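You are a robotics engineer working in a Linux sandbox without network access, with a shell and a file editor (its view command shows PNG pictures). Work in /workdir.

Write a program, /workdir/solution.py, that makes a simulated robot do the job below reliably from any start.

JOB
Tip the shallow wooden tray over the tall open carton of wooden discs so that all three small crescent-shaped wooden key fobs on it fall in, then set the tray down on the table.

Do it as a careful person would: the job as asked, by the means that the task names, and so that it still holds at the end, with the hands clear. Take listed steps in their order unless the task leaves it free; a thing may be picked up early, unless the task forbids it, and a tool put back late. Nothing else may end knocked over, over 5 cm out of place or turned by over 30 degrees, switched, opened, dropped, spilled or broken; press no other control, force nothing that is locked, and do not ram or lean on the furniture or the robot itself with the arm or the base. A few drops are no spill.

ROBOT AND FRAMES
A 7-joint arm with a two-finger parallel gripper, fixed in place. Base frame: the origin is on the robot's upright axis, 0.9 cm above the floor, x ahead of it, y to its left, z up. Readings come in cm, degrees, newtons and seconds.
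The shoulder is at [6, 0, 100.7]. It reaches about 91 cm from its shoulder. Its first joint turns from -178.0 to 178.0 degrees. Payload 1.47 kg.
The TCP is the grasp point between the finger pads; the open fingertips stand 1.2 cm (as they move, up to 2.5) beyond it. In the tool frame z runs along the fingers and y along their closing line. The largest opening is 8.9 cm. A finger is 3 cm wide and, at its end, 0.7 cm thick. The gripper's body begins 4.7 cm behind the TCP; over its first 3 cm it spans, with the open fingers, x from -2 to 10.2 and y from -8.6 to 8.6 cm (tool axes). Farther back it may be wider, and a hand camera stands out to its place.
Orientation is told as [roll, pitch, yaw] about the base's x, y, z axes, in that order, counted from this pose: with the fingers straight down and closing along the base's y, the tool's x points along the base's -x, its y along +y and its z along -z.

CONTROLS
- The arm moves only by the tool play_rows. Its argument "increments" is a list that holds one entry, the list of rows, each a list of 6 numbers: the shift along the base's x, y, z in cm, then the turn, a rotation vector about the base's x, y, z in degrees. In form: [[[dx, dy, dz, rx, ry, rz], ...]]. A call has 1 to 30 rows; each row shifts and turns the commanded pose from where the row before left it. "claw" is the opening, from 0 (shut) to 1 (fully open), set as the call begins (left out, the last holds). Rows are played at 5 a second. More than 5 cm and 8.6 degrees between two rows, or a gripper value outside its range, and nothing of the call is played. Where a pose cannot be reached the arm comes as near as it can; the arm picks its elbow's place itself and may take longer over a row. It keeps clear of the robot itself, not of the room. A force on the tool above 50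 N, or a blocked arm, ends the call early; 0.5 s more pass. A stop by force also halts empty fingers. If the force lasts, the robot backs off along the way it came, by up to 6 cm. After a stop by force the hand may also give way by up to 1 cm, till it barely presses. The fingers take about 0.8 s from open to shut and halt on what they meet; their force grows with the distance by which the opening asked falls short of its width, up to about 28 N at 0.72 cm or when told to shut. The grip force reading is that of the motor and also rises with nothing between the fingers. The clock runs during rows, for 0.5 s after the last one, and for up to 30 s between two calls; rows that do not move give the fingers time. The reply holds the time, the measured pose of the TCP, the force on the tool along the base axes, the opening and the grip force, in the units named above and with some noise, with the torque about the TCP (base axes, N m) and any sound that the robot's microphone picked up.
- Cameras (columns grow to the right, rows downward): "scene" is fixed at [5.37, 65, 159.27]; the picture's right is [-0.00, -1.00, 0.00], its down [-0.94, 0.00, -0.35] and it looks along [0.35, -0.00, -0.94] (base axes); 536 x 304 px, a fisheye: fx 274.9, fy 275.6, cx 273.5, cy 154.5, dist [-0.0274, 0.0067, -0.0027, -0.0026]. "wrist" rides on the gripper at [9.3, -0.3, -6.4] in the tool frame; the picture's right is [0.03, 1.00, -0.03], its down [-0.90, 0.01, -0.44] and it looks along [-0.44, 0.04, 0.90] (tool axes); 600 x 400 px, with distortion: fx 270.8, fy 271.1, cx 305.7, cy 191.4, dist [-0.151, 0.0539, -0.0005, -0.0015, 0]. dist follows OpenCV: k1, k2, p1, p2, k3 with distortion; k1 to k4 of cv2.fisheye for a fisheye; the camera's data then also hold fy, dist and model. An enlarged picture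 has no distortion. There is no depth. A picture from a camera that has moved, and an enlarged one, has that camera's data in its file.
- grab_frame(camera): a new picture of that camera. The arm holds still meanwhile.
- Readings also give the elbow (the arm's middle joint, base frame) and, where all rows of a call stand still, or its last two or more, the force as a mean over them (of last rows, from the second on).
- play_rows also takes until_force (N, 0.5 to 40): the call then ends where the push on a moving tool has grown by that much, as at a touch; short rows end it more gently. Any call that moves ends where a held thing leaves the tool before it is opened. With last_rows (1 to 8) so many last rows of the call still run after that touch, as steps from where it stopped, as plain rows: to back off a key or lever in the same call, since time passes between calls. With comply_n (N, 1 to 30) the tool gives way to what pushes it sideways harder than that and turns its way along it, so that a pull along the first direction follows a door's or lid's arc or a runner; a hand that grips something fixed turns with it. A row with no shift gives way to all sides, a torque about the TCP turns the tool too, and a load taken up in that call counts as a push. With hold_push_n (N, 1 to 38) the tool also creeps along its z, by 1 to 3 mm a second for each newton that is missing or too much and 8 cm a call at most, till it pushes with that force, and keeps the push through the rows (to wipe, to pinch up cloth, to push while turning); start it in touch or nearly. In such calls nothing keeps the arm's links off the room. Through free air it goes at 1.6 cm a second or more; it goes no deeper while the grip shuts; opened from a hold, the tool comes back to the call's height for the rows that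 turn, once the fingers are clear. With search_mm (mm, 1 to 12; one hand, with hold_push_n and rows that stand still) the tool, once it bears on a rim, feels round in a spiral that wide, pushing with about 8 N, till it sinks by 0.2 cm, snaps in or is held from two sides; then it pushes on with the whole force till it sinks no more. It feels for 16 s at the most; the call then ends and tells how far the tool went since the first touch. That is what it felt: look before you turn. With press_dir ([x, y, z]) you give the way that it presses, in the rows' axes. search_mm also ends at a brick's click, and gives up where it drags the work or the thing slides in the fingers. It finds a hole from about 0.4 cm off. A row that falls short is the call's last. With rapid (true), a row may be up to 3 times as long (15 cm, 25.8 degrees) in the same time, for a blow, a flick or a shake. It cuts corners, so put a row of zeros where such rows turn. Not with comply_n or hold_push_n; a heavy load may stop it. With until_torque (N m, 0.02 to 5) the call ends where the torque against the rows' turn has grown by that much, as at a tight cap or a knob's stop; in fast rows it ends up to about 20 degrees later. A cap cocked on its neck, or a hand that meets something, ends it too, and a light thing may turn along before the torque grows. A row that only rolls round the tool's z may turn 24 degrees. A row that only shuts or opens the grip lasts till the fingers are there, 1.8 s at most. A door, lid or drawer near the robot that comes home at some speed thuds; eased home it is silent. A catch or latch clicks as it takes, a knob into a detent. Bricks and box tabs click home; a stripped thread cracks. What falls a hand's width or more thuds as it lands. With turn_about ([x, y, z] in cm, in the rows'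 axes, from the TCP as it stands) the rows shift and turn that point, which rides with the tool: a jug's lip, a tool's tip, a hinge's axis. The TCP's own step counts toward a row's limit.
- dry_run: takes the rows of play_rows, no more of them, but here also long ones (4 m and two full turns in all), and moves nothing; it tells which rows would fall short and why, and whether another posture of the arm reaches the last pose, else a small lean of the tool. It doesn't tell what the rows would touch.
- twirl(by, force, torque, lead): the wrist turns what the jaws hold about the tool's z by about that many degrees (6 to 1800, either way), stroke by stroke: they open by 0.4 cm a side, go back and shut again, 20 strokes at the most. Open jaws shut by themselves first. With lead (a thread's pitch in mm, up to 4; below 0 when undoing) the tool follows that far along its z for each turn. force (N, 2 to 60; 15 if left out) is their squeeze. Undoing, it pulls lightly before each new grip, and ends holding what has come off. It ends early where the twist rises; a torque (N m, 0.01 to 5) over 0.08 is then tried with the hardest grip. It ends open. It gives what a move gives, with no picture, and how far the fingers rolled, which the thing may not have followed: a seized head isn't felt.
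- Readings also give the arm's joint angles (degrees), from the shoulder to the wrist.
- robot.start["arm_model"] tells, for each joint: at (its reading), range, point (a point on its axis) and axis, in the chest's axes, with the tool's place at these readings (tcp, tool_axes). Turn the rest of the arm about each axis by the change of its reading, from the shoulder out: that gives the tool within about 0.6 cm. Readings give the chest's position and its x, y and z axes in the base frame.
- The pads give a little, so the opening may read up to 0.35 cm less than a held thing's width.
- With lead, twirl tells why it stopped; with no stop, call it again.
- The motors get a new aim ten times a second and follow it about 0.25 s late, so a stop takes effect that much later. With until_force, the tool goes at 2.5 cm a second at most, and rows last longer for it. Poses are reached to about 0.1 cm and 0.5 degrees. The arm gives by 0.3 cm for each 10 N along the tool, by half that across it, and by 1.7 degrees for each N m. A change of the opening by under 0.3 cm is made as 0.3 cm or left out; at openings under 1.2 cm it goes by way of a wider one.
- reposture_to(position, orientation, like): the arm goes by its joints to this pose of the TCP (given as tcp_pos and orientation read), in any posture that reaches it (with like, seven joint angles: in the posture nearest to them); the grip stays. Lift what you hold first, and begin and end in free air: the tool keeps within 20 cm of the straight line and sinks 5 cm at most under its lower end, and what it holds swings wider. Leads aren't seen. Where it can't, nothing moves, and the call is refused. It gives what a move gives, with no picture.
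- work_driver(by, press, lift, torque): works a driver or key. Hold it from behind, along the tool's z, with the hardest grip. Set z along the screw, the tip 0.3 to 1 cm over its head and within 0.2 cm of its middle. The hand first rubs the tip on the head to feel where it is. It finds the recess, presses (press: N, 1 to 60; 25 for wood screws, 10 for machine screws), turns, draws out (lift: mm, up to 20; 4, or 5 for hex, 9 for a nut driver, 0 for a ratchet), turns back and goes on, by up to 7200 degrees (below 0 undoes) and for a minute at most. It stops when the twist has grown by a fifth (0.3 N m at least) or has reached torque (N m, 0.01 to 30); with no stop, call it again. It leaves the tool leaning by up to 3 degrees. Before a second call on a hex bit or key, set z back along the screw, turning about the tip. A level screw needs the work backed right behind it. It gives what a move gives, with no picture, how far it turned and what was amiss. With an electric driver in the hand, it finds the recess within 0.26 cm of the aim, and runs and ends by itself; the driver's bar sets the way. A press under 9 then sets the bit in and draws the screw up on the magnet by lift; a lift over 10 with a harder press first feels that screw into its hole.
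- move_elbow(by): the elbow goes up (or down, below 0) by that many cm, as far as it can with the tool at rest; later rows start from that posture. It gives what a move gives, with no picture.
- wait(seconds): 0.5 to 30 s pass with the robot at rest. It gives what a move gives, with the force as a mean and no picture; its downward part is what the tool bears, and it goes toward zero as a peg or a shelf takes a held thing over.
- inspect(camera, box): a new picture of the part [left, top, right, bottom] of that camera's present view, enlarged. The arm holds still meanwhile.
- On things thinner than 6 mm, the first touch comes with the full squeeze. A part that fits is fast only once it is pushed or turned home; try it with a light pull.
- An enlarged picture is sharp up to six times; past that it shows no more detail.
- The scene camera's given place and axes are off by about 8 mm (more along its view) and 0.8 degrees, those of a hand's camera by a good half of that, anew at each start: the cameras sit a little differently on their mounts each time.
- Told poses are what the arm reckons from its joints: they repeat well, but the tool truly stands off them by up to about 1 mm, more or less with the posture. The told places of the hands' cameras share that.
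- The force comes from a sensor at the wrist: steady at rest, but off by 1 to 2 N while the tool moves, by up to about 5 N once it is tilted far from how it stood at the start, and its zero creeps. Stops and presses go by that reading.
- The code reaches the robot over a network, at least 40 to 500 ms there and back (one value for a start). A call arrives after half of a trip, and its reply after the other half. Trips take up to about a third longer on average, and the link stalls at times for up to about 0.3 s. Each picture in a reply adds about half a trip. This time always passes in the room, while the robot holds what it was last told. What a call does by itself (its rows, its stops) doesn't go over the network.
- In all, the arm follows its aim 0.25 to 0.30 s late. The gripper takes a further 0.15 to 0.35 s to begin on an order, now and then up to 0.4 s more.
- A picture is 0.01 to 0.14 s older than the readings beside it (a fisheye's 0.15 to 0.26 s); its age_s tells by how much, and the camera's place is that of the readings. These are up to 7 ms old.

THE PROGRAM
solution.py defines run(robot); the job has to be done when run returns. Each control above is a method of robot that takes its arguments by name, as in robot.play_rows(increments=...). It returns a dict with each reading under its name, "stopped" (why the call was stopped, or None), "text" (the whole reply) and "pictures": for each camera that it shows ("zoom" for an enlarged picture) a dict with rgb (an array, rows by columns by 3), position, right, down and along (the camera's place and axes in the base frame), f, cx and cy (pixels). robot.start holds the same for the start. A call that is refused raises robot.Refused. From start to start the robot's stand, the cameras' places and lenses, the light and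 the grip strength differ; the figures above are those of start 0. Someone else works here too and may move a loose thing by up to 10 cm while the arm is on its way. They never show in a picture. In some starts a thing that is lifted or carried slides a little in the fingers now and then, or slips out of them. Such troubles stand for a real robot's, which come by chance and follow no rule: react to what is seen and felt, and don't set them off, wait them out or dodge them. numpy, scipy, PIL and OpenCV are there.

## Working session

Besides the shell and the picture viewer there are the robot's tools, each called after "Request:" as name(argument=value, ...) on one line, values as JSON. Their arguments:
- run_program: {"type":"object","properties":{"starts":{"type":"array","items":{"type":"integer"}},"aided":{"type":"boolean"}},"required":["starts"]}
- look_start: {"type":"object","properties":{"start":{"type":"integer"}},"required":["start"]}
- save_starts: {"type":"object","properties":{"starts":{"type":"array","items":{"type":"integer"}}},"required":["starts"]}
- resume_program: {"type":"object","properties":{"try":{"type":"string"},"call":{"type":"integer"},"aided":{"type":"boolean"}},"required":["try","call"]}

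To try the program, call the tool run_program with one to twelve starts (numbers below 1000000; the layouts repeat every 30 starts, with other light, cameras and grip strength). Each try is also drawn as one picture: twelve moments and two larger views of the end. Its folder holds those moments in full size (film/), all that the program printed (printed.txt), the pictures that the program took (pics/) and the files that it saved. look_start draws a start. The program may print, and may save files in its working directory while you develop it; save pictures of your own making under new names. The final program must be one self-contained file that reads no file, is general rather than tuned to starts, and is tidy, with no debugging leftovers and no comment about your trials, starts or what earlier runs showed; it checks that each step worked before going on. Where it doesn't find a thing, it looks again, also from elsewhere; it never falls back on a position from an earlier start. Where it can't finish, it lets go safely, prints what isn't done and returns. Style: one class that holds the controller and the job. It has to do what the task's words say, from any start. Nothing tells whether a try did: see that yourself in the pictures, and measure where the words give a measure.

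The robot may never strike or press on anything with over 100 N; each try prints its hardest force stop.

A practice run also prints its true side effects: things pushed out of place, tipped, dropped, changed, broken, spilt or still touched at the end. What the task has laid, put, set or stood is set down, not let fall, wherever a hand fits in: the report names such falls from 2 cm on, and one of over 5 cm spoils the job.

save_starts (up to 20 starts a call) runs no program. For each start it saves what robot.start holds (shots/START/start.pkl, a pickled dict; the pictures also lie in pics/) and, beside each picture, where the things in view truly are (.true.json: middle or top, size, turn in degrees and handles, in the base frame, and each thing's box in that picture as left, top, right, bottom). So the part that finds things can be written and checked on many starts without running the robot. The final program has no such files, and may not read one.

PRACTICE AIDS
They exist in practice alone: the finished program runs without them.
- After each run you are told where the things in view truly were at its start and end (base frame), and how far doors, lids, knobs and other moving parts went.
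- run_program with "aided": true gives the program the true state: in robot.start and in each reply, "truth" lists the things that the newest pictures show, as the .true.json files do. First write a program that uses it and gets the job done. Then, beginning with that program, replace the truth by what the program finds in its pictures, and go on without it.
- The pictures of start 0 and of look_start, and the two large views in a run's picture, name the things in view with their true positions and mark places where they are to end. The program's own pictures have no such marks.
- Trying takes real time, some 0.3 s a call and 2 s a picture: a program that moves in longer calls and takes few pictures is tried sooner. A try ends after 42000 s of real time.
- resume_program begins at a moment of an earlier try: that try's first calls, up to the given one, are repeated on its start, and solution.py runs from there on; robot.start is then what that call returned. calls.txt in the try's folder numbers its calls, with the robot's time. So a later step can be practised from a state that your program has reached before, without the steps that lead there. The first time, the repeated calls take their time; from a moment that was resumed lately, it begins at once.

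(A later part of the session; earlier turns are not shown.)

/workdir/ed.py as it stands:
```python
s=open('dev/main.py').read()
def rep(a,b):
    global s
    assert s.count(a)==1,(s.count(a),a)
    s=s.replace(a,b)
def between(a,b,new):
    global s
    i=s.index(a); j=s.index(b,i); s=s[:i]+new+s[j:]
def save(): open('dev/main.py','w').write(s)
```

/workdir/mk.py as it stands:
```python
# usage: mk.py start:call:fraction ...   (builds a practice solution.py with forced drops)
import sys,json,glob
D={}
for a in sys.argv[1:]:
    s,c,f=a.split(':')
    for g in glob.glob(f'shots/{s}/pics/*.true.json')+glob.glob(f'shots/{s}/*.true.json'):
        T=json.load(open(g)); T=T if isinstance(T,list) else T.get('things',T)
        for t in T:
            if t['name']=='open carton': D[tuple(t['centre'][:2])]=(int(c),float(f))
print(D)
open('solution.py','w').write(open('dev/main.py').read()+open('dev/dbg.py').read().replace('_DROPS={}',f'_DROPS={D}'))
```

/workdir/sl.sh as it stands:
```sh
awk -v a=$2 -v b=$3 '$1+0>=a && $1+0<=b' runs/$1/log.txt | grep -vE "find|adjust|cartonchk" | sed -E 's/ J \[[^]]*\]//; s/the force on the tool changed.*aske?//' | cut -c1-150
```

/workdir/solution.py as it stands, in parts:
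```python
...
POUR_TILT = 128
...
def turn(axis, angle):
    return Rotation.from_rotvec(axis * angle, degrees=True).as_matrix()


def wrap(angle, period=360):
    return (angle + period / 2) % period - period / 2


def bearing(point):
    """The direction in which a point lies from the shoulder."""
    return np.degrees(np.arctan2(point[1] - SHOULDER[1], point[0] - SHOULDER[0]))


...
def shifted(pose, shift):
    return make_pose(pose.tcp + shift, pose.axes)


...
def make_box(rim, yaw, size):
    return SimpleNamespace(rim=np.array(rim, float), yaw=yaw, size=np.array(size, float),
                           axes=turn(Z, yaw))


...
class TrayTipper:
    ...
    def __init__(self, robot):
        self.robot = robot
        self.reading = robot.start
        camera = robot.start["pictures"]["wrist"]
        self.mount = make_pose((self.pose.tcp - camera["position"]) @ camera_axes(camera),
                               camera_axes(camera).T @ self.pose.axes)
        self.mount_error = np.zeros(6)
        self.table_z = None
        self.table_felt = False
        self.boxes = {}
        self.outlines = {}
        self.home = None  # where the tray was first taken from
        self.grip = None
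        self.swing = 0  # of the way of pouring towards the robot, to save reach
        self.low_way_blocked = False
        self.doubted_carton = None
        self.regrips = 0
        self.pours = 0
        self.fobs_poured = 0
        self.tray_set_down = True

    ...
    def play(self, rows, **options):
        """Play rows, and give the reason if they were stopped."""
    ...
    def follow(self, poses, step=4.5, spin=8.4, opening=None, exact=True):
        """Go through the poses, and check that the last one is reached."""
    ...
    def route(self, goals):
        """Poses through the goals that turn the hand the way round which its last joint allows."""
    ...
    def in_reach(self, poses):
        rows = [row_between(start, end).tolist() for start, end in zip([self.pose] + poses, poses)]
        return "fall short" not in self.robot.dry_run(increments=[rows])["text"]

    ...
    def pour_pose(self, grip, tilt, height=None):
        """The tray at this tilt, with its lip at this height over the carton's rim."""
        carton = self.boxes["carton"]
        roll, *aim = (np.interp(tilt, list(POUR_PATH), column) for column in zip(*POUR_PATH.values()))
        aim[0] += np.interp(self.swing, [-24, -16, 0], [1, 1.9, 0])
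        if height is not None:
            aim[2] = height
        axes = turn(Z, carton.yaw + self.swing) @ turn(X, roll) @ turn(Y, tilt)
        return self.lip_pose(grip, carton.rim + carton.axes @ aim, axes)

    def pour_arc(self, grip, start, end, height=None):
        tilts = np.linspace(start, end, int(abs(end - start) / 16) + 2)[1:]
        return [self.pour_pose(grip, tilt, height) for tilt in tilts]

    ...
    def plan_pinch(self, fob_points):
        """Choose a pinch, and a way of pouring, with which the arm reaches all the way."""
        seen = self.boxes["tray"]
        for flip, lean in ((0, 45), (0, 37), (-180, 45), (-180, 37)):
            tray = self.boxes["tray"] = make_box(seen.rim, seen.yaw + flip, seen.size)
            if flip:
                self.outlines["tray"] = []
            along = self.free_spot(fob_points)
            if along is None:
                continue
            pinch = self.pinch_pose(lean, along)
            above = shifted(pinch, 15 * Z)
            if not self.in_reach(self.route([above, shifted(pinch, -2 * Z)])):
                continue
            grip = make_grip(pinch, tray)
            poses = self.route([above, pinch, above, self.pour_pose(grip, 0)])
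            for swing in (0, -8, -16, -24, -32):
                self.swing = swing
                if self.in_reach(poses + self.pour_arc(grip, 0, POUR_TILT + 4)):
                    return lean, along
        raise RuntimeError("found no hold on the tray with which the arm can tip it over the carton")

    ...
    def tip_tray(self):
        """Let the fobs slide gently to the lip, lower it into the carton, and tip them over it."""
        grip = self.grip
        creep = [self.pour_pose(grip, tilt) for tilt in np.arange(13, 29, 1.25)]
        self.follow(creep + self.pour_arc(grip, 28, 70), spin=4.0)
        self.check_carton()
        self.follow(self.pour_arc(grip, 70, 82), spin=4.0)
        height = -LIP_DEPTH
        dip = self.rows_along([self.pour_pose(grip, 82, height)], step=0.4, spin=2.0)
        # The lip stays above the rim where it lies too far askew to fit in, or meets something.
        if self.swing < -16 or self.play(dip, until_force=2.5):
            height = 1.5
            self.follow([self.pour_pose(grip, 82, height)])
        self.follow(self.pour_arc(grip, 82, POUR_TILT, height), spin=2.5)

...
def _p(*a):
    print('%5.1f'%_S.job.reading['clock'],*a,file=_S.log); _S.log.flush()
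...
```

```bash
cd /workdir && grep -vE "find|adjust|cartonchk" runs/024_start32/log.txt | cut -c1-230 | awk 'NR<=400' | uniq -c -w 60 | tail -90
```

```text
      1 153.3 dry would fall short: row 5, 6, 13, 14 (row 5: the arm is stretched; short by 7.8 cm and 11.0 degrees; no clear posture reaches the la
      2 153.3 dry would fall short: row 5, 6 (row 5: the arm is stretched; short by 7.8 cm and 11.0 degrees; another posture of the arm reaches the 
      1 153.3 dry would fall short: row 5, 6, 7, 8, 9, 10, 11, 12, 13, 14 (row 5: the arm is stretched; short by 7.8 cm and 11.0 degrees; another po
      1 153.3 dry would fall short: row 5, 6 (row 5: the arm is stretched; short by 7.8 cm and 11.0 degrees; another posture of the arm reaches the 
      1 153.3 dry would fall short: row 10, 11, 18, 19 (row 10: the arm is stretched; short by 2.2 cm and 32.0 degrees; no clear posture reaches the
      3 153.3 dry would fall short: row 10, 11 (row 10: the arm is stretched; short by 2.2 cm and 32.0 degrees; another posture of the arm reaches t
      1 153.3 dry would fall short: row 10, 11, 12 (row 10: the arm is stretched; short by 2.2 cm and 32.0 degrees; another posture of the arm reach
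      1 153.3 dry would fall short: row 10, 11, 18, 19 (row 10: the arm is stretched; short by 2.1 cm and 29.0 degrees; no clear posture reaches the
      3 153.3 dry would fall short: row 10, 11 (row 10: the arm is stretched; short by 2.1 cm and 29.0 degrees; another posture of the arm reaches t
      1 153.3 dry would fall short: row 10, 11, 12 (row 10: the arm is stretched; short by 2.1 cm and 29.0 degrees; another posture of the arm reach
      1 153.3 TROUBLE found no hold on the tray with which the arm can tip it over the carton
      1 153.3   mv 8 [32.59, 42.76, 99.14] [-0.1, 29.4, -122.3] 8.89 0.1 J [46, -12, 12, 137, 5, 25, -4]   [35.2, 46.3, 78.5]
      1 165.3   mv 8 [58.96, 35.28, 110.4] [-0.1, 29.3, -146.8] 8.89 0.1 J [32, 9, 2, 95, -1, 47, 1]   [35.2, 46.3, 78.5]
      1 168.7 fobs 3 3314
      1 168.7 dry would fall short: row 5, 6, 13, 14 (row 5: the arm is stretched; short by 9.4 cm and 14.0 degrees; no clear posture reaches the la
      3 168.7 dry would fall short: row 5, 6 (row 5: the arm is stretched; short by 9.4 cm and 14.0 degrees; another posture of the arm reaches the 
      1 168.7 dry would fall short: row 5, 6, 7 (row 5: the arm is stretched; short by 9.4 cm and 14.0 degrees; another posture of the arm reaches t
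      1 168.7 dry would fall short: row 5, 6, 13, 14 (row 5: the arm is stretched; short by 8.0 cm and 13.0 degrees; no clear posture reaches the la
      4 168.7 dry would fall short: row 5, 6 (row 5: the arm is stretched; short by 8.0 cm and 13.0 degrees; another posture of the arm reaches the 
      1 168.7 dry would fall short: row 10, 11, 18, 19 (row 10: the arm is stretched; short by 2.2 cm and 32.0 degrees; no clear posture reaches the
      3 168.7 dry would fall short: row 10, 11 (row 10: the arm is stretched; short by 2.2 cm and 32.0 degrees; another posture of the arm reaches t
      1 168.7 dry would fall short: row 10, 11, 12 (row 10: the arm is stretched; short by 2.2 cm and 32.0 degrees; another posture of the arm reach
      1 168.7 dry would fall short: row 10, 11, 18, 19 (row 10: the arm is stretched; short by 2.1 cm and 30.0 degrees; no clear posture reaches the
      3 168.7 dry would fall short: row 10, 11 (row 10: the arm is stretched; short by 2.1 cm and 30.0 degrees; another posture of the arm reaches t
      1 168.7 dry would fall short: row 10, 11, 12 (row 10: the arm is stretched; short by 2.1 cm and 30.0 degrees; another posture of the arm reach
      1 168.7 TROUBLE found no hold on the tray with which the arm can tip it over the carton
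      1 168.7   mv 8 [32.63, 42.77, 99.13] [0.2, 29.3, -121.8] 8.89 0.1 J [44, -12, 14, 137, 6, 26, -4]   [35.2, 46.3, 78.5]
      1 180.6   mv 8 [58.91, 35.31, 110.51] [-0.3, 29.7, -146.8] 8.89 0.1 J [30, 9, 4, 95, -1, 46, 1]   [35.2, 46.3, 78.5]
      1 184.1 fobs 3 3303
      1 184.1 dry would fall short: row 5, 6, 13, 14 (row 5: the arm is stretched; short by 9.4 cm and 14.0 degrees; no clear posture reaches the la
      3 184.1 dry would fall short: row 5, 6 (row 5: the arm is stretched; short by 9.4 cm and 14.0 degrees; another posture of the arm reaches the 
      1 184.1 dry would fall short: row 5, 6, 7 (row 5: the arm is stretched; short by 9.4 cm and 14.0 degrees; another posture of the arm reaches t
      1 184.1 dry would fall short: row 5, 6, 13, 14 (row 5: the arm is stretched; short by 7.8 cm and 12.0 degrees; no clear posture reaches the la
      4 184.1 dry would fall short: row 5, 6 (row 5: the arm is stretched; short by 7.8 cm and 12.0 degrees; another posture of the arm reaches the 
      1 184.1 dry would fall short: row 10, 11, 18, 19 (row 10: the arm is stretched; short by 2.2 cm and 32.0 degrees; no clear posture reaches the
      3 184.1 dry would fall short: row 10, 11 (row 10: the arm is stretched; short by 2.2 cm and 32.0 degrees; another posture of the arm reaches t
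      1 184.1 dry would fall short: row 10, 11, 12 (row 10: the arm is stretched; short by 2.2 cm and 32.0 degrees; another posture of the arm reach
      1 184.1 dry would fall short: row 10, 11, 18, 19 (row 10: the arm is stretched; short by 2.2 cm and 30.0 degrees; no clear posture reaches the
      3 184.1 dry would fall short: row 10, 11 (row 10: the arm is stretched; short by 2.2 cm and 30.0 degrees; another posture of the arm reaches t
      1 184.1 dry would fall short: row 10, 11, 12 (row 10: the arm is stretched; short by 2.2 cm and 30.0 degrees; another posture of the arm reach
      1 184.1 TROUBLE found no hold on the tray with which the arm can tip it over the carton
      1 184.1   mv 8 [32.62, 42.72, 99.05] [0.4, 29.2, -121.9] 8.89 0.0 J [47, -12, 11, 137, 4, 26, -3]   [35.2, 46.3, 78.5]
      1 195.8   mv 8 [58.86, 35.34, 110.48] [-0.4, 29.5, -146.6] 8.89 0.2 J [33, 9, 1, 95, 0, 47, 0]   [35.2, 46.3, 78.5]
      1 200.0 fobs 3 3287
      1 200.0 dry would fall short: row 5, 6, 13, 14 (row 5: the arm is stretched; short by 9.5 cm and 15.0 degrees; no clear posture reaches the la
      3 200.0 dry would fall short: row 5, 6 (row 5: the arm is stretched; short by 9.5 cm and 15.0 degrees; another posture of the arm reaches the 
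      1 200.0 dry would fall short: row 5, 6, 7 (row 5: the arm is stretched; short by 9.5 cm and 15.0 degrees; another posture of the arm reaches t
      1 200.0 dry would fall short: row 5, 6, 13, 14 (row 5: the arm is stretched; short by 8.0 cm and 12.0 degrees; no clear posture reaches the la
      3 200.0 dry would fall short: row 5, 6 (row 5: the arm is stretched; short by 8.0 cm and 12.0 degrees; another posture of the arm reaches the 
      1 200.0 dry would fall short: row 5, 6, 7 (row 5: the arm is stretched; short by 8.0 cm and 12.0 degrees; another posture of the arm reaches t
      1 200.0 dry would fall short: row 10, 11, 18, 19 (row 10: the arm is stretched; short by 2.2 cm and 32.0 degrees; no clear posture reaches the
      3 200.0 dry would fall short: row 10, 11 (row 10: the arm is stretched; short by 2.2 cm and 32.0 degrees; another posture of the arm reaches t
      1 200.0 dry would fall short: row 10, 11, 12 (row 10: the arm is stretched; short by 2.2 cm and 32.0 degrees; another posture of the arm reach
      1 200.0 dry would fall short: row 10, 11, 18, 19 (row 10: the arm is stretched; short by 2.2 cm and 30.0 degrees; no clear posture reaches the
      3 200.0 dry would fall short: row 10, 11 (row 10: the arm is stretched; short by 2.2 cm and 30.0 degrees; another posture of the arm reaches t
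      1 200.0 dry would fall short: row 10, 11, 12 (row 10: the arm is stretched; short by 2.2 cm and 30.0 degrees; another posture of the arm reach
      1 200.0 TROUBLE found no hold on the tray with which the arm can tip it over the carton
      1 200.0   mv 8 [32.72, 42.78, 99.08] [0.4, 29.7, -122.3] 8.89 0.0 J [44, -12, 14, 137, 5, 25, -3]   [35.2, 46.3, 78.5]
      1 211.8   mv 8 [58.83, 35.25, 110.47] [-0.2, 29.3, -146.6] 8.89 0.0 J [31, 9, 3, 95, -1, 47, 1]   [35.2, 46.3, 78.5]
      1 215.2 fobs 3 3246
      1 215.2 dry would fall short: row 5, 6, 13, 14 (row 5: the arm is stretched; short by 9.4 cm and 14.0 degrees; no clear posture reaches the la
      3 215.2 dry would fall short: row 5, 6 (row 5: the arm is stretched; short by 9.4 cm and 14.0 degrees; another posture of the arm reaches the 
      1 215.2 dry would fall short: row 5, 6, 7 (row 5: the arm is stretched; short by 9.4 cm and 14.0 degrees; another posture of the arm reaches t
      1 215.2 dry would fall short: row 5, 6, 13, 14 (row 5: the arm is stretched; short by 7.8 cm and 11.0 degrees; no clear posture reaches the la
      4 215.2 dry would fall short: row 5, 6 (row 5: the arm is stretched; short by 7.8 cm and 11.0 degrees; another posture of the arm reaches the 
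      1 215.2 dry would fall short: row 10, 11, 18, 19 (row 10: the arm is stretched; short by 2.2 cm and 32.0 degrees; no clear posture reaches the
      3 215.2 dry would fall short: row 10, 11 (row 10: the arm is stretched; short by 2.2 cm and 32.0 degrees; another posture of the arm reaches t
      1 215.2 dry would fall short: row 10, 11, 12 (row 10: the arm is stretched; short by 2.2 cm and 32.0 degrees; another posture of the arm reach
      1 215.2 dry would fall short: row 10, 11, 18, 19 (row 10: the arm is stretched; short by 2.1 cm and 30.0 degrees; no clear posture reaches the
      3 215.2 dry would fall short: row 10, 11 (row 10: the arm is stretched; short by 2.1 cm and 30.0 degrees; another posture of the arm reaches t
      1 215.2 dry would fall short: row 10, 11, 12 (row 10: the arm is stretched; short by 2.1 cm and 30.0 degrees; another posture of the arm reach
      1 215.2 TROUBLE found no hold on the tray with which the arm can tip it over the carton
      1 215.2   mv 8 [32.85, 42.77, 99.09] [0.2, 29.3, -121.9] 8.89 0.0 J [47, -12, 11, 137, 5, 25, -4]   [35.2, 46.3, 78.5]
      1 227.9   mv 8 [58.68, 35.4, 110.43] [-0.1, 29.6, -146.5] 8.89 0.0 J [33, 9, 1, 96, 0, 46, 1]   [35.2, 46.3, 78.5]
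      1 232.1 fobs 3 3270
      1 232.1 dry would fall short: row 5, 6, 13, 14 (row 5: the arm is stretched; short by 9.4 cm and 14.0 degrees; no clear posture reaches the la
      3 232.1 dry would fall short: row 5, 6 (row 5: the arm is stretched; short by 9.4 cm and 14.0 degrees; another posture of the arm reaches the 
      1 232.1 dry would fall short: row 5, 6, 7 (row 5: the arm is stretched; short by 9.4 cm and 14.0 degrees; another posture of the arm reaches t
      1 232.1 dry would fall short: row 5, 6, 13, 14 (row 5: the arm is stretched; short by 7.7 cm and 11.0 degrees; no clear posture reaches the la
      4 232.1 dry would fall short: row 5, 6 (row 5: the arm is stretched; short by 7.7 cm and 11.0 degrees; another posture of the arm reaches the 
      1 232.1 dry would fall short: row 10, 11, 18, 19 (row 10: the arm is stretched; short by 2.2 cm and 32.0 degrees; no clear posture reaches the
      3 232.1 dry would fall short: row 10, 11 (row 10: the arm is stretched; short by 2.2 cm and 32.0 degrees; another posture of the arm reaches t
      1 232.1 dry would fall short: row 10, 11, 12 (row 10: the arm is stretched; short by 2.2 cm and 32.0 degrees; another posture of the arm reach
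      1 232.1 dry would fall short: row 10, 11, 18, 19 (row 10: the arm is stretched; short by 2.1 cm and 30.0 degrees; no clear posture reaches the
      3 232.1 dry would fall short: row 10, 11 (row 10: the arm is stretched; short by 2.1 cm and 30.0 degrees; another posture of the arm reaches t
      1 232.1 dry would fall short: row 10, 11, 12 (row 10: the arm is stretched; short by 2.1 cm and 30.0 degrees; another posture of the arm reach
      1 232.1 TROUBLE found no hold on the tray with which the arm can tip it over the carton
      1 232.1   mv 2 [58.83, 35.24, 110.39] [-0.1, 29.1, -146.5] 8.89 0.1 J [33, 9, 1, 95, 0, 47, 0]   [35.2, 46.3, 78.5]
      1 242.5   mv 3 [58.84, 35.28, 118.09] [-0.1, 29.1, -146.5] 8.89 0.1 J [33, 11, 1, 80, 0, 60, 0]   [35.2, 46.3, 78.5]
      1 244.8   mv 17 [34.96, -25.09, 119.96] [0.2, 0.2, 140.0] 8.89 0.1 J [6, -17, -36, 92, -10, 102, 9]   [35.2, 46.3, 78.5]
```

```bash
cd /workdir && grep -vE "find|adjust|cartonchk" runs/024_start32/log.txt | awk '$1+0<153' | cut -c1-200 | uniq -c -w 50 | cut -c5- | head -120
```

```text
  1   0.0   mv 13 [12.93, 49.34, 122.67] [-0.2, 39.3, -90.4] 8.89 0.1 J [71, -22, 7, 112, 13, 51, -16]   [35.2, 46.3, 78.5]
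  1   3.6   mv 5 [-1.07, 49.4, 122.61] [0.0, 39.3, -90.3] 8.89 0.2 J [71, -24, 23, 113, 7, 50, 3]   [35.2, 46.3, 78.5]
  1   6.4 elbow [5.5, -6.01, 129.8] [91.8, -21.7, 7.0, 112.6, -4.3, 50.1, 11.0] None clock: 7.8 | tcp_pos: [-1.08, 49.38, 122.6] | orientation: [-0.1, 39.3, -90.3] | ft_force: [-0.1, -0.1, -0.3] | moment:
  1   7.8 table 77.30999999999997
  1   7.8   mv 4 [-8.49, 47.65, 122.63] [0.3, 39.3, -65.0] 8.89 0.1 J [102, -22, 2, 113, 9, 50, -14]   [35.2, 46.3, 78.5]
  4  11.1 dry would fall short: row 1 (row 1: the arm would meet the robot's body; short by 2.3 cm and 0.0 degrees; no clear posture reaches the
  1  11.1   mv 5 [-13.59, 39.8, 122.49] [0.2, 49.6, -65.1] 8.89 0.0 J [133, -39, -12, 131, -19, 39, 16]  ["out of reach, approached as far as the arm can: row 3 (row 3: the arm would meet the robot's body
  1  15.4   mv 3 [-13.58, 39.84, 122.49] [0.2, 49.6, -65.2] 8.89 0.0 J [133, -39, -12, 131, -19, 39, 15]  ["out of reach, approached as far as the arm can: row 1 (row 1: the arm would meet the robot's bod
  1  16.4 table 78.75999999999999
  1  16.4   mv 13 [33.14, 41.77, 122.56] [-0.2, 39.4, -115.3] 8.89 0.1 J [112, -32, -41, 112, -28, 54, 12]   [35.2, 46.3, 78.5]
  1  21.4 elbow [5.1, -6.4, 129.71] [71.7, -22.3, -13.3, 112.7, -0.3, 50.2, -7.3] None clock: 23.3 | tcp_pos: [33.13, 41.81, 122.5] | orientation: [-0.2, 39.1, -115.2] | ft_force: [-0.2, -0.2, -0.6] | mom
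  1  23.3   mv 5 [20.47, 47.66, 122.72] [-0.1, 39.6, -115.3] 8.89 0.1 J [71, -22, 4, 113, -6, 50, 12]   [35.2, 46.3, 78.5]
  1  26.1 table 77.46
  1  26.1   mv 9 [48.28, 26.37, 122.6] [-0.1, 39.6, -140.5] 8.89 0.1 J [60, -24, -23, 113, -8, 50, -1]   [35.2, 46.3, 78.5]
  1  30.7 elbow [1.6, -4.31, 129.79] [38.4, -22.1, -6.9, 113.1, 3.7, 49.7, -9.9] None clock: 32.3 | tcp_pos: [48.28, 26.36, 122.59] | orientation: [0.0, 39.6, -140.4] | ft_force: [-0.2, -0.2, -0.2] | mome
  1  32.3   mv 5 [39.25, 37.18, 122.62] [0.0, 39.6, -140.4] 8.89 0.2 J [39, -22, 10, 113, -3, 50, 10]   [35.2, 46.3, 78.5]
  1  35.0   mv 7 [33.34, 42.45, 98.71] [0.0, 29.1, -122.7] 8.89 0.1 J [46, -11, 11, 137, 5, 25, -4]   [35.2, 46.3, 78.5]
  1  38.9   mv 8 [59.02, 34.85, 110.22] [-0.2, 29.5, -146.9] 8.89 0.1 J [33, 9, 0, 96, 0, 46, 0]   [35.2, 46.3, 78.5]
  1  42.4 fobs 3 3202
  1  42.4 dry would fall short: row 13, 14 (row 13: the arm is stretched; short by 0.8 cm and 4.0 degrees; no clear posture reaches the last pos
  1  42.4 plan (45, 0) -8
  1  42.4 dry would fall short: row 13, 14 (row 13: the arm is stretched; short by 0.7 cm and 4.0 degrees; no clear posture reaches the last pos
  1  42.4 plan (45, 0) -8
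  1  42.4 dry would fall short: row 13, 14 (row 13: the arm is stretched; short by 0.8 cm and 4.0 degrees; no clear posture reaches the last pos
  1  42.4 plan (45, 0) -8
  1  42.4 dry would fall short: row 13, 14 (row 13: the arm is stretched; short by 0.9 cm and 5.0 degrees; no clear posture reaches the last pos
  1  42.4 plan (45, 0) -8
  1  42.4 dry would fall short: row 13, 14 (row 13: the arm is stretched; short by 0.7 cm and 4.0 degrees; no clear posture reaches the last pos
  1  42.4 plan (45, 0) -8
  1  42.4 dry would fall short: row 13, 14 (row 13: the arm is stretched; short by 0.7 cm and 4.0 degrees; no clear posture reaches the last pos
  1  42.4 plan (45, 0) -8
  1  42.4 dry would fall short: row 13, 14 (row 13: the arm is stretched; short by 0.7 cm and 4.0 degrees; no clear posture reaches the last pos
  1  42.4 plan (45, 0) -8
  1  42.4 dry would fall short: row 13, 14 (row 13: the arm is stretched; short by 0.7 cm and 4.0 degrees; no clear posture reaches the last pos
  1  42.4 plan (45, 0) -8
  1  42.4 PLANS tray [(0, 45, 0, -8), (45, 45, 0, -8), (90, 45, 0, -8), (135, 45, 0, -8), (180, 45, 0, -8), (225, 45, 0, -8), (270, 45, 0, -8), (315, 45, 0, -8)]
  1  42.4 dry would fall short: row 11, 12, 13, 14 (row 11: the arm is stretched; short by 1.2 cm and 7.0 degrees; no clear posture reaches the 
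  1  42.4 dry would fall short: row 12, 13, 14 (row 12: the arm is stretched; short by 1.2 cm and 7.0 degrees; no clear posture reaches the last
  1  42.4 plan (45, 0) -16
  2  42.4 dry would fall short: row 5, 6, 10, 11, 12, 13, 14 (row 5: the arm is stretched; short by 8.3 cm and 5.0 degrees; no clear posture rea
  1  42.4 dry would fall short: row 5, 6, 7, 8, 11, 12, 13, 14 (row 5: the arm is stretched; short by 8.3 cm and 5.0 degrees; no clear posture r
  1  42.4 dry would fall short: row 5, 6, 7, 8 (row 5: the arm is stretched; short by 8.3 cm and 5.0 degrees; another posture of the arm reaches
  1  42.4 dry would fall short: row 5, 6, 7, 8, 9 (row 5: the arm is stretched; short by 8.3 cm and 5.0 degrees; another posture of the arm reac
  2  42.4 dry would fall short: row 5, 6, 10, 11, 12, 13, 14 (row 5: the arm is stretched; short by 14.0 cm and 15.0 degrees; no clear posture r
  1  42.4 dry would fall short: row 5, 6, 7, 11, 12, 13, 14 (row 5: the arm is stretched; short by 14.0 cm and 15.0 degrees; no clear posture re
  2  42.4 dry would fall short: row 5, 6, 7, 8 (row 5: the arm is stretched; short by 14.0 cm and 15.0 degrees; another posture of the arm reach
  2  42.4 dry would fall short: row 10, 11, 15, 16, 17, 18, 19 (row 10: the arm is stretched; short by 4.8 cm and 42.0 degrees; no clear posture
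  1  42.4 dry would fall short: row 10, 11, 12, 13, 16, 17, 18, 19 (row 10: the arm is stretched; short by 4.8 cm and 42.0 degrees; no clear pos
  2  42.4 dry would fall short: row 10, 11, 12, 13, 14 (row 10: the arm is stretched; short by 4.8 cm and 42.0 degrees; another posture of the a
  2  42.4 dry would fall short: row 10, 11, 15, 16, 17, 18, 19 (row 10: the arm is stretched; short by 4.9 cm and 42.0 degrees; no clear posture
  1  42.4 dry would fall short: row 10, 11, 12, 16, 17, 18, 19 (row 10: the arm is stretched; short by 4.9 cm and 42.0 degrees; no clear posture
  1  42.4 dry would fall short: row 10, 11, 12, 13 (row 10: the arm is stretched; short by 4.9 cm and 42.0 degrees; another posture of the arm r
  1  42.4 dry would fall short: row 10, 11, 12, 13, 14 (row 10: the arm is stretched; short by 4.9 cm and 42.0 degrees; another posture of the a
  1  42.4 dry would fall short: row 5, 6, 9, 10, 11, 12, 13, 14 (row 5: the arm is stretched; short by 18.2 cm and 20.0 degrees; no clear postur
  2  42.4 dry would fall short: row 5, 6, 7, 8, 9, 10, 11, 12, 13, 14 (row 5: the arm is stretched; short by 18.2 cm and 20.0 degrees; no clear 
  2  42.4 dry would fall short: row 5, 6, 7, 8, 9 (row 5: the arm is stretched; short by 18.2 cm and 20.0 degrees; another posture of the arm re
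  1  42.4 dry would fall short: row 5, 6, 9, 10, 11, 12, 13, 14 (row 5: the arm is stretched; short by 16.7 cm and 18.0 degrees; no clear postur
  1  42.4 dry would fall short: row 5, 6, 7, 8, 10, 11, 12, 13, 14 (row 5: the arm is stretched; short by 16.7 cm and 18.0 degrees; no clear pos
  1  42.4 dry would fall short: row 5, 6, 7, 8, 9, 11, 12, 13, 14 (row 5: the arm is stretched; short by 16.7 cm and 18.0 degrees; no clear post
  2  42.4 dry would fall short: row 5, 6, 7, 8, 9 (row 5: the arm is stretched; short by 16.7 cm and 18.0 degrees; another posture of the arm re
  1  42.4 dry would fall short: row 9, 10, 11, 14, 15, 16, 17, 18, 19 (row 9: the arm is stretched; short by 1.0 cm and 9.0 degrees; no clear po
  4  42.4 dry would fall short: row 9, 10, 11, 12, 13, 14, 15, 16, 17, 18, 19 (row 9: the arm is stretched; short by 1.0 cm and 9.0 degrees; no 
  1  42.4 dry would fall short: row 9, 10, 11, 14, 15, 16, 17, 18, 19 (row 9: the arm is stretched; short by 1.1 cm and 10.0 degrees; no clear p
  4  42.4 dry would fall short: row 9, 10, 11, 12, 13, 15, 16, 17, 18, 19 (row 9: the arm is stretched; short by 1.1 cm and 10.0 degrees; no cle
  1  42.4 dry would fall short: row 5, 6, 11, 12, 13, 14 (row 5: the arm is stretched; short by 16.0 cm and 20.0 degrees; no clear posture reach
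  1  42.4 dry would fall short: row 5, 6, 7 (row 5: the arm is stretched; short by 16.0 cm and 20.0 degrees; another posture of the arm reaches 
  2  42.4 dry would fall short: row 5, 6, 7, 8 (row 5: the arm is stretched; short by 16.0 cm and 20.0 degrees; another posture of the arm reach
  1  42.4 dry would fall short: row 5, 6, 7, 8, 9 (row 5: the arm is stretched; short by 16.0 cm and 20.0 degrees; another posture of the arm re
  1  42.4 dry would fall short: row 5, 6, 11, 12, 13, 14 (row 5: the arm is stretched; short by 14.5 cm and 19.0 degrees; no clear posture reach
  1  42.4 dry would fall short: row 5, 6 (row 5: the arm is stretched; short by 14.5 cm and 19.0 degrees; another posture of the arm reaches the
  1  42.4 dry would fall short: row 5, 6, 7 (row 5: the arm is stretched; short by 14.5 cm and 19.0 degrees; another posture of the arm reaches 
  2  42.4 dry would fall short: row 5, 6, 7, 8 (row 5: the arm is stretched; short by 14.5 cm and 19.0 degrees; another posture of the arm reach
  1  42.4 dry would fall short: row 9, 10, 11, 16, 17, 18, 19 (row 9: the arm is stretched; short by 0.8 cm and 9.0 degrees; no clear posture re
  1  42.4 dry would fall short: row 9, 10, 11, 12 (row 9: the arm is stretched; short by 0.8 cm and 9.0 degrees; another posture of the arm reac
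  1  42.4 dry would fall short: row 9, 10, 11, 12, 13 (row 9: the arm is stretched; short by 0.8 cm and 9.0 degrees; another posture of the arm 
  3  42.4 dry would fall short: row 9, 10, 11, 12, 13, 14 (row 9: the arm is stretched; short by 0.8 cm and 9.0 degrees; another posture of the 
  1  42.4 dry would fall short: row 9, 10, 11, 12 (row 9: the arm is stretched; short by 0.9 cm and 9.0 degrees; another posture of the arm reac
  2  42.4 dry would fall short: row 9, 10, 11, 12, 13 (row 9: the arm is stretched; short by 0.9 cm and 9.0 degrees; another posture of the arm 
  1  42.4 dry would fall short: row 9, 10, 11, 12, 13, 14 (row 9: the arm is stretched; short by 0.9 cm and 9.0 degrees; another posture of the 
  3  42.4 dry would fall short: row 5, 6 (row 5: the arm is stretched; short by 10.5 cm and 18.0 degrees; another posture of the arm reaches the
  1  42.4 dry would fall short: row 5, 6, 7 (row 5: the arm is stretched; short by 10.5 cm and 18.0 degrees; another posture of the arm reaches 
  1  42.4 dry would fall short: row 5, 6, 7, 8 (row 5: the arm is stretched; short by 10.5 cm and 18.0 degrees; another posture of the arm reach
  4  42.4 dry would fall short: row 5, 6 (row 5: the arm is stretched; short by 8.9 cm and 16.0 degrees; another posture of the arm reaches the 
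  1  42.4 dry would fall short: row 5, 6, 7 (row 5: the arm is stretched; short by 8.9 cm and 16.0 degrees; another posture of the arm reaches t
  3  42.4 dry would fall short: row 10, 11 (row 10: the arm is stretched; short by 1.8 cm and 41.0 degrees; another posture of the arm reaches t
  1  42.4 dry would fall short: row 10, 11, 12 (row 10: the arm is stretched; short by 1.8 cm and 41.0 degrees; another posture of the arm reach
  1  42.4 dry would fall short: row 10, 11, 12, 13 (row 10: the arm is stretched; short by 1.8 cm and 41.0 degrees; another posture of the arm r
  4  42.4 dry would fall short: row 10, 11 (row 10: the arm is stretched; short by 1.8 cm and 40.0 degrees; another posture of the arm reaches t
  1  42.4 dry would fall short: row 10, 11, 12 (row 10: the arm is stretched; short by 1.8 cm and 40.0 degrees; another posture of the arm reach
  5  42.4 dry would fall short: row 5, 6 (row 5: the arm is stretched; short by 4.4 cm and 11.0 degrees; another posture of the arm reaches the 
  3  42.4 dry would fall short: row 5 (row 5: the arm is stretched; short by 2.9 cm and 7.0 degrees; another posture of the arm reaches the last
  2  42.4 dry would fall short: row 5, 6 (row 5: the arm is stretched; short by 2.9 cm and 7.0 degrees; another posture of the arm reaches the l
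  5  42.4 dry would fall short: row 10, 11 (row 10: the arm is stretched; short by 0.6 cm and 22.0 degrees; another posture of the arm reaches t
  3  42.4 dry would fall short: row 10 (row 10: the arm is stretched; short by 0.5 cm and 15.0 degrees; another posture of the arm reaches the l
  2  42.4 dry would fall short: row 10, 11 (row 10: the arm is stretched; short by 0.5 cm and 15.0 degrees; another posture of the arm reaches t
  5  42.4 dry would fall short: row 5 (row 5: the arm is stretched; short by 0.7 cm and 2.0 degrees; another posture of the arm reaches the last
  1  42.4 plan (37, 0) 0
  1  42.4 dry would fall short: row 14 (row 14: the arm is stretched; short by 1.9 cm and 10.0 degrees; no clear posture reaches the last pose f
  1  42.4 plan (45, 0) -8
  1  42.4 PLANS carton [(0, 45, 0, -16), (45, 'NONE'), (90, 'NONE'), (135, 'NONE'), (180, 'NONE'), (225, 'NONE'), (270, 37, 0, 0), (315, 45, 0, -8)]
  1  42.4 dry would fall short: row 13, 14 (row 13: the arm is stretched; short by 0.7 cm and 4.0 degrees; no clear posture reaches the last pos
  1  42.4 plan (45, 0) -8
  1  42.4   mv 11 [30.42, 41.7, 94.94] [-0.2, 45.3, 135.9] 3.04 0.0 J [66, 20, 14, 100, -41, 90, 135]   [35.2, 46.3, 78.5]
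  1 103.0   mv 4 [30.18, 41.66, 83.93] [0.1, 44.7, 137.0] 3.04 0.2 J [66, 29, 13, 105, -44, 79, 143]   [35.2, 46.3, 78.5]
  1 105.2   mv 2 [30.08, 41.77, 82.91] [0.3, 45.1, 137.1] 3.04 0.0 J [66, 31, 12, 105, -44, 79, 144]   [35.2, 46.3, 78.5]
  1 107.0   mv 18 [30.11, 41.82, 80.74] [0.2, 45.1, 137.1] 3.04 0.0 J [66, 33, 12, 105, -45, 77, 146] stopped in row 11: the force on the tool changed by as much as was ask  [35.2, 46.3, 78.5]
  1 110.1   mv 1 [30.12, 41.81, 80.74] [0.2, 45.1, 137.1] 3.04 0.0 J [66, 33, 12, 105, -45, 77, 146]   [35.2, 46.3, 78.5]
  1 111.2   mv 3 [30.11, 41.82, 80.75] [0.1, 45.1, 137.0] 0.51 20.8 J [66, 33, 12, 105, -45, 77, 146]   [35.2, 46.3, 78.5]
  1 113.2   mv 5 [28.95, 42.13, 83.77] [0.4, 45.1, 137.2] 0.51 21.8 J [67, 30, 13, 104, -43, 80, 144]   [34.0, 46.6, 81.5]
  1 115.7   mv 11 [38.68, 42.1, 83.78] [-0.2, 45.2, 130.4] 0.51 21.3 J [62, 37, 8, 93, -44, 81, 138]   [44.3, 46.0, 81.5]
  1 120.7 track [-0.   0.1  0.4 -0.7] true shift [-0.03  0.   -0.04] err [ 0.02 -0.01  0.05] tilt 0
  1 120.7   mv 7 [38.71, 42.11, 97.83] [-0.2, 45.2, 130.4] 0.51 21.6 J [63, 27, 8, 86, -42, 94, 128]   [44.3, 46.0, 95.6]
  1 124.0 track [-0.   0.1  0.5 -0.7] true shift [-0.06 -0.04 -0.09] err [0.06 0.04 0.09] tilt 0
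  1 124.0   mv 7 [50.55, 43.75, 97.85] [0.3, 45.6, 117.4] 0.51 21.8 J [60, 66, 0, 22, -42, 115, 113]  ['out of reach, approached as far as the arm can: row 6 (row 6: the arm is stretched; short by 2.4 cm 
  1 127.3   mv 2 [50.53, 43.77, 97.87] [0.2, 45.5, 117.4] 0.51 21.5 J [60, 66, 1, 22, -42, 115, 113]  ['out of reach, approached as far as the arm can: row 1 (row 1: the arm is stretched; short by 2.4 cm 
  1 128.4 TROUBLE the arm fell short of a pose
  1 128.4 track [ 0.   0.1  0.5 -0.6] true shift [-0.   -0.12 -0.04] err [0.02 0.11 0.03] tilt 1
  1 128.4   mv 12 [38.7, 42.1, 83.77] [0.5, 46.1, 131.1] 0.51 21.8 J [62, 38, 8, 92, -44, 82, 138]   [44.3, 46.0, 81.5]
  1 132.9   mv 5 [30.1, 41.85, 83.88] [0.2, 45.7, 137.1] 0.51 22.1 J [67, 30, 12, 104, -44, 80, 143]   [35.2, 46.3, 81.6]
  1 134.7 track [ 0.   0.1  0.5 -0.6] true shift [-0.04 -0.03  0.02] err [ 0.05  0.03 -0.01] tilt 1
```

```bash
cd /workdir && cat > e1.py <<'EOF'
from ed import *
import ed
rep('''        self.swing = 0  # of the way of pouring towards the robot, to save reach
''','''        self.swing = 0  # of the hand towards the robot at both ends of the tipping, to save reach
''')
rep('''        aim[0] += np.interp(self.swing, [-24, -16, 0], [1, 1.9, 0])
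''','''        swing = self.swing * np.interp(tilt, [28, 60, 70, POUR_TILT - 8], [1, 0, 0, -1])
        aim[0] += np.interp(swing, [-24, -16, 0], [1, 1.9, 0])
        aim[1] -= np.interp(self.swing, [16, 32], [0, 3])
''')
rep('''        axes = turn(Z, carton.yaw + self.swing) @''','''        axes = turn(Z, carton.yaw + swing) @''')
rep('''            poses = self.route([above, pinch, above, self.pour_pose(grip, 0)])
            for swing in (0, -8, -16, -24, -32):
                self.swing = swing
                if self.in_reach(poses + self.pour_arc(grip, 0, POUR_TILT + 4)):
                    return lean, along
''','''            for swing in (0, 8, 16, 24, 32):
                self.swing = swing
                poses = self.route([above, pinch, above, shifted(self.pour_pose(grip, 0), 2 * Z)])
                if self.in_reach(poses + self.pour_arc(grip, 0, POUR_TILT + 4)):
                    return lean, along
        self.boxes["tray"] = seen
''')
rep('''if self.swing < -16 or''','''if self.swing > 16 or''')
save()
EOF
python3 e1.py && cat > dev/scen.py <<'EOF'

_run0=run
def _shift(j,name,d):
    b=j.boxes[name]; j.boxes[name]=make_box(b.rim+j.boxes['carton'].axes@np.r_[d,0],b.yaw,b.size)
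def run(robot):
    key=tuple([t for t in robot.start['truth'] if t['name']=='open carton'][0]['centre'][:2])
    T=TrayTipper; plan=T.plan_pinch
    if key in ((62.5,37.5),(50.2,50.9)):   # layouts 2, 4: plans for moved things, then forced swing
        def p(s,f):
            if not hasattr(s,'_done'):
                s._done=1; keep=dict(s.boxes); out=dict(s.outlines)
                for name,d in (('carton',5),('carton',10)):
                    res=[]
                    for a in range(0,360,45):
                        _shift(s,name,d*turn(Z,a)[:2,0])
                        try: r=plan(s,np.zeros((0,3))); res.append((a,r[0],round(s.boxes['tray'].yaw-keep['tray'].yaw),s.swing))
                        except RuntimeError: res.append((a,'NONE'))
                        s.boxes=dict(keep); s.outlines=dict(out)
                    _p('PLANS',name,d,res)
            r=plan(s,f); s.swing=16 if key[0]>60 else 32; return r
        T.plan_pinch=p
    if key==(56.0,42.8):   # layout 0: forced flip
        spot=T.free_spot
        def fs(s,f):
            t=s.boxes['tray']
            return None if abs(wrap(t.yaw-bearing(t.rim)+90))<90 else spot(s,f)
        T.free_spot=fs
    if key==(56.2,40.3):   # layout 6: deliberate spill on the table
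        def c(s):
            b=s.boxes['carton']; s.boxes['carton']=make_box(b.rim+b.axes@[-27,-10,-12.4],b.yaw,b.size)
            s.follow([s.pour_pose(s.grip,0)]); s.follow(s.pour_arc(s.grip,0,70),spin=3)
            s.follow(s.pour_arc(s.grip,70,114,1.0),spin=3); s.play([np.zeros(6)]*4); s.follow(s.pour_arc(s.grip,114,0,3)); s.boxes['carton']=b
            s.home=make_box(b.rim+b.axes@[-42,-17,-11],b.yaw,s.home.size)
        T.carry_to_carton=c; T.tip_tray=lambda s:None
    _run0(robot)
EOF
python3 mk.py && cat dev/scen.py >> solution.py && python3 -c "import ast;ast.parse(open('solution.py').read())"
```

```text
{}
```

Request:
run_program(starts=[32,34,30,36], aided=true)

```text
start 32: the program ran to its end; ended at 155 s after 153 calls; force stops 0; side effects: none; picture: runs/025_start32/film.png
truly, at the start (base frame, cm): wooden drying tray middle [35.2, 46.3, 78.5], turned -43.0 degrees; open carton middle [62.5, 37.5, 84.1], turned -49.0 degrees; wooden key fob middle [35.3, 46.2, 78.3], turned 47.0 degrees; wooden key fob middle [32.4, 49.0, 78.3], turned 47.0 degrees; wooden key fob middle [38.2, 43.5, 78.3], turned 47.0 degrees
truly, at the end (base frame, cm): wooden drying tray middle [35.0, 46.4, 78.5], turned -43.0 degrees; open carton middle [62.5, 37.5, 84.1], turned -49.0 degrees; wooden key fob middle [60.4, 32.1, 84.8], turned -5.0 degrees; wooden key fob middle [58.5, 30.8, 83.9], turned -36.0 degrees; wooden key fob middle [63.1, 33.2, 85.1], turned 13.0 degrees
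Done: the fobs are tipped into the carton and the tray is on the table.

start 34: the program ran to its end; ended at 130 s after 114 calls; force stops 0; side effects: none; picture: runs/025_start34/film.png
truly, at the start (base frame, cm): wooden drying tray middle [17.8, 56.3, 78.6], turned -60.0 degrees; open carton middle [50.2, 50.9, 84.3], turned -38.0 degrees; wooden key fob middle [17.9, 56.2, 78.4], turned 30.0 degrees; wooden key fob middle [15.9, 59.7, 78.4], turned 30.0 degrees; wooden key fob middle [19.9, 52.7, 78.4], turned 30.0 degrees
truly, at the end (base frame, cm): wooden drying tray middle [17.8, 56.3, 78.6], turned -60.0 degrees; open carton middle [50.2, 50.9, 84.3], turned -38.0 degrees; wooden key fob middle [48.8, 44.9, 85.4], turned 95.0 degrees
Done: the fobs are tipped into the carton and the tray is on the table.

start 30: the program ran to its end; ended at 117 s after 63 calls; force stops 0; side effects: none; picture: runs/025_start30/film.png
truly, at the start (base frame, cm): wooden drying tray middle [24.0, 50.3, 77.7], turned -43.0 degrees; open carton middle [56.0, 42.8, 83.3], turned -43.0 degrees; wooden key fob middle [24.0, 50.3, 77.5], turned 47.0 degrees; wooden key fob middle [21.1, 53.0, 77.5], turned 47.0 degrees; wooden key fob middle [26.9, 47.5, 77.5], turned 47.0 degrees
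truly, at the end (base frame, cm): wooden drying tray middle [23.9, 50.1, 77.7], turned -43.0 degrees; open carton middle [56.0, 42.8, 83.3], turned -43.0 degrees; wooden key fob middle [56.6, 43.2, 85.8], turned -123.0 degrees
Done: the fobs are tipped into the carton and the tray is on the table.

start 36: the program ran to its end; ended at 87 s after 63 calls; force stops 0; side effects: none; picture: runs/025_start36/film.png
truly, at the start (base frame, cm): wooden drying tray middle [27.8, 48.2, 78.3], turned -38.0 degrees; open carton middle [56.2, 40.3, 84.0], turned -48.0 degrees; wooden key fob middle [27.9, 48.2, 78.1], turned 52.0 degrees; wooden key fob middle [24.7, 50.7, 78.1], turned 52.0 degrees; wooden key fob middle [31.0, 45.7, 78.1], turned 52.0 degrees
truly, at the end (base frame, cm): wooden drying tray middle [15.1, 60.4, 78.3], turned -48.0 degrees; open carton middle [56.2, 40.3, 84.0], turned -48.0 degrees; wooden key fob middle [30.1, 50.8, 77.6], turned 20.0 degrees; wooden key fob middle [28.0, 44.4, 77.6], turned -18.0 degrees; wooden key fob middle [28.9, 52.6, 77.7], turned 23.0 degrees
truly, parts that move: patterned exercise book cover turns from 0 (shut) to 175 (open) degrees: -0 at the start, -0 to -0 on the way, -0 at the end
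Done: the fobs are tipped into the carton and the tray is on the table.
```

```bash
cd /workdir && grep -h PLANS runs/025_*/log.txt; grep -h TROUBLE runs/025_*/log.txt; python3 heap3.py runs/025_start3{0,2,4}; sh sl.sh 025_start30 30 120; echo; sh sl.sh 025_start36 60 120; ls runs/025_start36
```

```text
 41.7 PLANS carton 5 [(0, 45, 0, 16), (45, 45, 0, 16), (90, 45, 0, 16), (135, 45, 0, 8), (180, 45, 0, 0), (225, 45, 0, 0), (270, 45, 0, 0), (315, 45, 0, 8)]
 41.7 PLANS carton 10 [(0, 45, 0, 16), (45, 'NONE'), (90, 45, 0, 32), (135, 45, 0, 16), (180, 45, 0, 0), (225, 45, 0, 0), (270, 45, 0, 0), (315, 45, 0, 8)]
 22.2 PLANS carton 5 [(0, 45, 0, 8), (45, 45, 0, 8), (90, 45, 0, 8), (135, 45, 0, 8), (180, 45, 0, 0), (225, 45, 0, 0), (270, 45, 0, 0), (315, 45, 0, 0)]
 22.2 PLANS carton 10 [(0, 45, 0, 16), (45, 45, 0, 32), (90, 45, 0, 32), (135, 45, 0, 16), (180, 45, 0, 8), (225, 45, 0, 0), (270, 45, 0, 0), (315, 45, 0, 0)]
025_start30  narr 0.3/1/1 wide 0.5/4/1  other 0.1/1/0 [ 3.8 -4.8 -6.3] [ 0.2  0.7 -4.3] [ 2.7  0.  -5.5]
025_start32  narr 0.0/1/1 wide 0.2/1/1  other 0.1/1/0 [ 2.7 -5.1 -6. ] [ 2.4 -7.4 -6.9] [ 3.6 -2.4 -5.7]
025_start34  narr 0.1/2/1 wide 0.2/0/0  other 0.1/2/2 [ -3.  -9. -11.] [ 3.7 -6.1 -6.6] [ 2.6 -5.6 -5.6]
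 31.2   mv 18 [29.1, 54.43, 79.94] [-0.1, 45.0, -43.3] 2.96 0.1 stopped in row 11:   [24.0, 50.3, 77.7]
 34.1   mv 1 [29.1, 54.43, 79.94] [0.0, 44.9, -43.2] 2.96 0.1   [24.0, 50.3, 77.7]
 35.2   mv 3 [29.12, 54.43, 79.97] [0.0, 44.9, -43.3] 0.48 26.4   [23.9, 50.2, 77.7]
 37.2   mv 5 [27.92, 54.67, 83.02] [0.2, 44.9, -43.1] 0.52 26.1   [22.7, 50.4, 80.7]
 39.6   mv 6 [27.98, 54.69, 96.64] [0.2, 44.9, -43.1] 0.52 26.4   [22.7, 50.4, 94.3]
 41.7 track [ 0.  -0.   0.1 -0. ] true shift [ 0.31 -0.13 -0.06] err [-0.3   0.13  0.05] tilt 0
 41.7   mv 25 [42.89, 46.06, 96.61] [-0.1, 44.8, 137.4] 0.52 26.9   [48.2, 50.4, 94.3]
 49.6 track [-0.   0.1  0.5 -0.5] true shift [ 0.41 -0.14 -0.05] err [-0.43  0.14  0.13] tilt 0
 49.6 refit 0.55
 49.6   mv 29 [48.42, 40.35, 102.98] [-8.6, -24.1, 140.6] 0.48 26.5   [51.8, 46.6, 102.2]
 57.5 track [-0.1  0.1  0.6 -0.3] true shift [ 0.4  -0.12 -0.06] err [-0.48  0.12  0.16] tilt 69
 57.5 refit 1.3
 57.5   mv 5 [50.74, 39.56, 102.85] [-2.2, -36.2, 138.6] 0.48 26.8   [53.8, 46.0, 101.7]
 60.7   mv 12 [50.69, 39.57, 98.23] [-2.4, -36.6, 138.8] 0.48 26.2   [53.7, 46.0, 97.1]
 63.9   mv 22 [55.99, 34.76, 94.9] [-15.1, -82.3, 152.4] 0.48 26.2   [58.8, 41.3, 95.8]
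 69.2   mv 6 [56.03, 34.79, 100.98] [-14.9, -82.3, 152.1] 0.52 26.7   [58.9, 41.3, 101.8]
 71.2   mv 18 [31.47, 44.22, 96.64] [-0.2, 45.7, 136.8] 0.52 26.5   [36.8, 48.5, 94.4]
 75.7 track [ 0.   0.1  0.2 -0.4] true shift [ 0.39 -0.14 -0.02] err [-0.38  0.14  0.03] tilt 1
 75.7   mv 30 [29.09, 54.62, 82.88] [-0.1, 45.3, -43.4] 0.52 27.1   [23.8, 50.3, 80.6]
 85.5   mv 2 [29.2, 54.42, 83.05] [-0.2, 45.2, -43.5] 0.52 26.8   [23.9, 50.1, 80.8]
 86.7 track [-0.   0.1  0.5 -0.3] true shift [ 0.31 -0.07 -0.04] err [-0.33  0.07  0.1 ] tilt 0
 86.7   mv 3 [29.12, 54.45, 81.45] [0.0, 45.2, -42.8] 0.52 26.8   [23.9, 50.1, 79.1]
 89.5   mv 16 [29.13, 54.46, 80.0] [-0.1, 45.2, -42.9] 0.48 27.0 stopped in row 8:   [23.9, 50.1, 77.7]
 92.0   mv 3 [29.12, 54.46, 80.0] [0.4, 45.5, -42.6] 3.0 0.0   [23.9, 50.1, 77.7]
 94.0   mv 5 [29.09, 54.4, 96.07] [0.4, 45.5, -42.6] 3.0 0.0   [23.9, 50.1, 77.7]
 95.8   mv 11 [22.93, 46.18, 97.44] [0.1, 32.4, -110.0] 8.84 0.0   [23.9, 50.1, 77.7]
 99.2 elbow [6.38, -1.89, 130.4] [78.4, -13.5, -8.9, 143.3, -6.1, 17.8, 4.6] None clock: 102.9 | tcp_pos: [22.97, 46.12, 97.49] | orientation: [0.2, 3
102.9   mv 9 [52.83, 40.26, 108.48] [-0.2, 32.5, -139.2] 8.84 0.1   [23.9, 50.1, 77.7]
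106.5 elbow [11.29, 4.89, 129.6] [49.8, 4.0, -9.4, 105.9, 1.6, 37.6, -1.3] None clock: 108.1 | tcp_pos: [52.82, 40.28, 108.49] | orientation: [-0.2, 3
108.1 fobs 0 0
108.1 strays 0
108.1 strays 0
108.1   mv 2 [52.85, 40.17, 108.4] [-0.2, 32.5, -139.2] 8.84 0.0   [23.9, 50.1, 77.7]
110.3   mv 4 [52.88, 40.22, 118.08] [-0.2, 32.5, -139.2] 8.84 0.1   [23.9, 50.1, 77.7]
112.5   mv 17 [34.93, -25.05, 119.94] [0.2, 0.1, 140.0] 8.84 0.1   [23.9, 50.1, 77.7]

 61.6   mv 16 [9.13, 56.78, 81.61] [0.2, 45.2, 132.4] 0.51 26.7 stopped in row 10:   [15.1, 60.4, 78.3]
 64.3   mv 3 [9.13, 56.78, 81.61] [0.2, 45.2, 132.4] 3.0 0.1   [15.1, 60.4, 78.3]
 66.0   mv 5 [9.1, 56.6, 91.54] [0.3, 44.6, 133.2] 3.0 0.0  ['out of reach, approached as far as the arm can: row 3 (row 3: the arm is stretched; shor
 67.5   mv 3 [9.06, 56.45, 92.42] [0.8, 44.3, 133.5] 3.0 0.0  ['out of reach, approached as far as the arm can: row 1 (row 1: the arm is stretched; sh
 68.7   mv 19 [14.33, 55.81, 98.82] [-0.2, 30.8, -98.9] 8.83 0.1   [15.1, 60.4, 78.3]
 73.3   mv 11 [52.57, 37.65, 109.74] [-0.1, 30.7, -141.4] 8.83 0.0   [15.1, 60.4, 78.3]
 76.8 elbow [10.31, 3.68, 129.92] [60.2, 1.0, -21.4, 106.4, 0.4, 42.0, 0.1] None clock: 78.2 | tcp_pos: [52.55, 37.66, 109.79] | orientation: [-0.1, 3
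 78.2 fobs 0 0
 78.2 strays 0
 78.2 strays 0
 78.2   mv 2 [52.47, 37.82, 109.65] [0.0, 30.7, -141.3] 8.83 0.1   [15.1, 60.4, 78.3]
 79.8 elbow [10.41, 3.78, 129.89] [60.3, 1.1, -21.3, 106.4, 0.4, 41.9, 0.2] None clock: 81.1 | tcp_pos: [52.48, 37.81, 109.66] | orientation: [-0.1, 3
 81.1   mv 3 [52.43, 37.88, 117.99] [-0.1, 30.7, -141.3] 8.83 0.0   [15.1, 60.4, 78.3]
 82.8   mv 17 [34.97, -25.08, 120.15] [-0.1, 0.0, 140.0] 8.83 0.1   [15.1, 60.4, 78.3]
01_v.pkl
02_v.pkl
03_v.pkl
04_v.pkl
05_v.pkl
06_v.pkl
07_v.pkl
08_v.pkl
09_v.pkl
10_v.pkl
11_v.pkl
12_trk.pkl
12_v.pkl
13_v.pkl
14_v.pkl
15_v.pkl
calls.txt
film
film.png
log.txt
pics
printed.txt
solution.py
```

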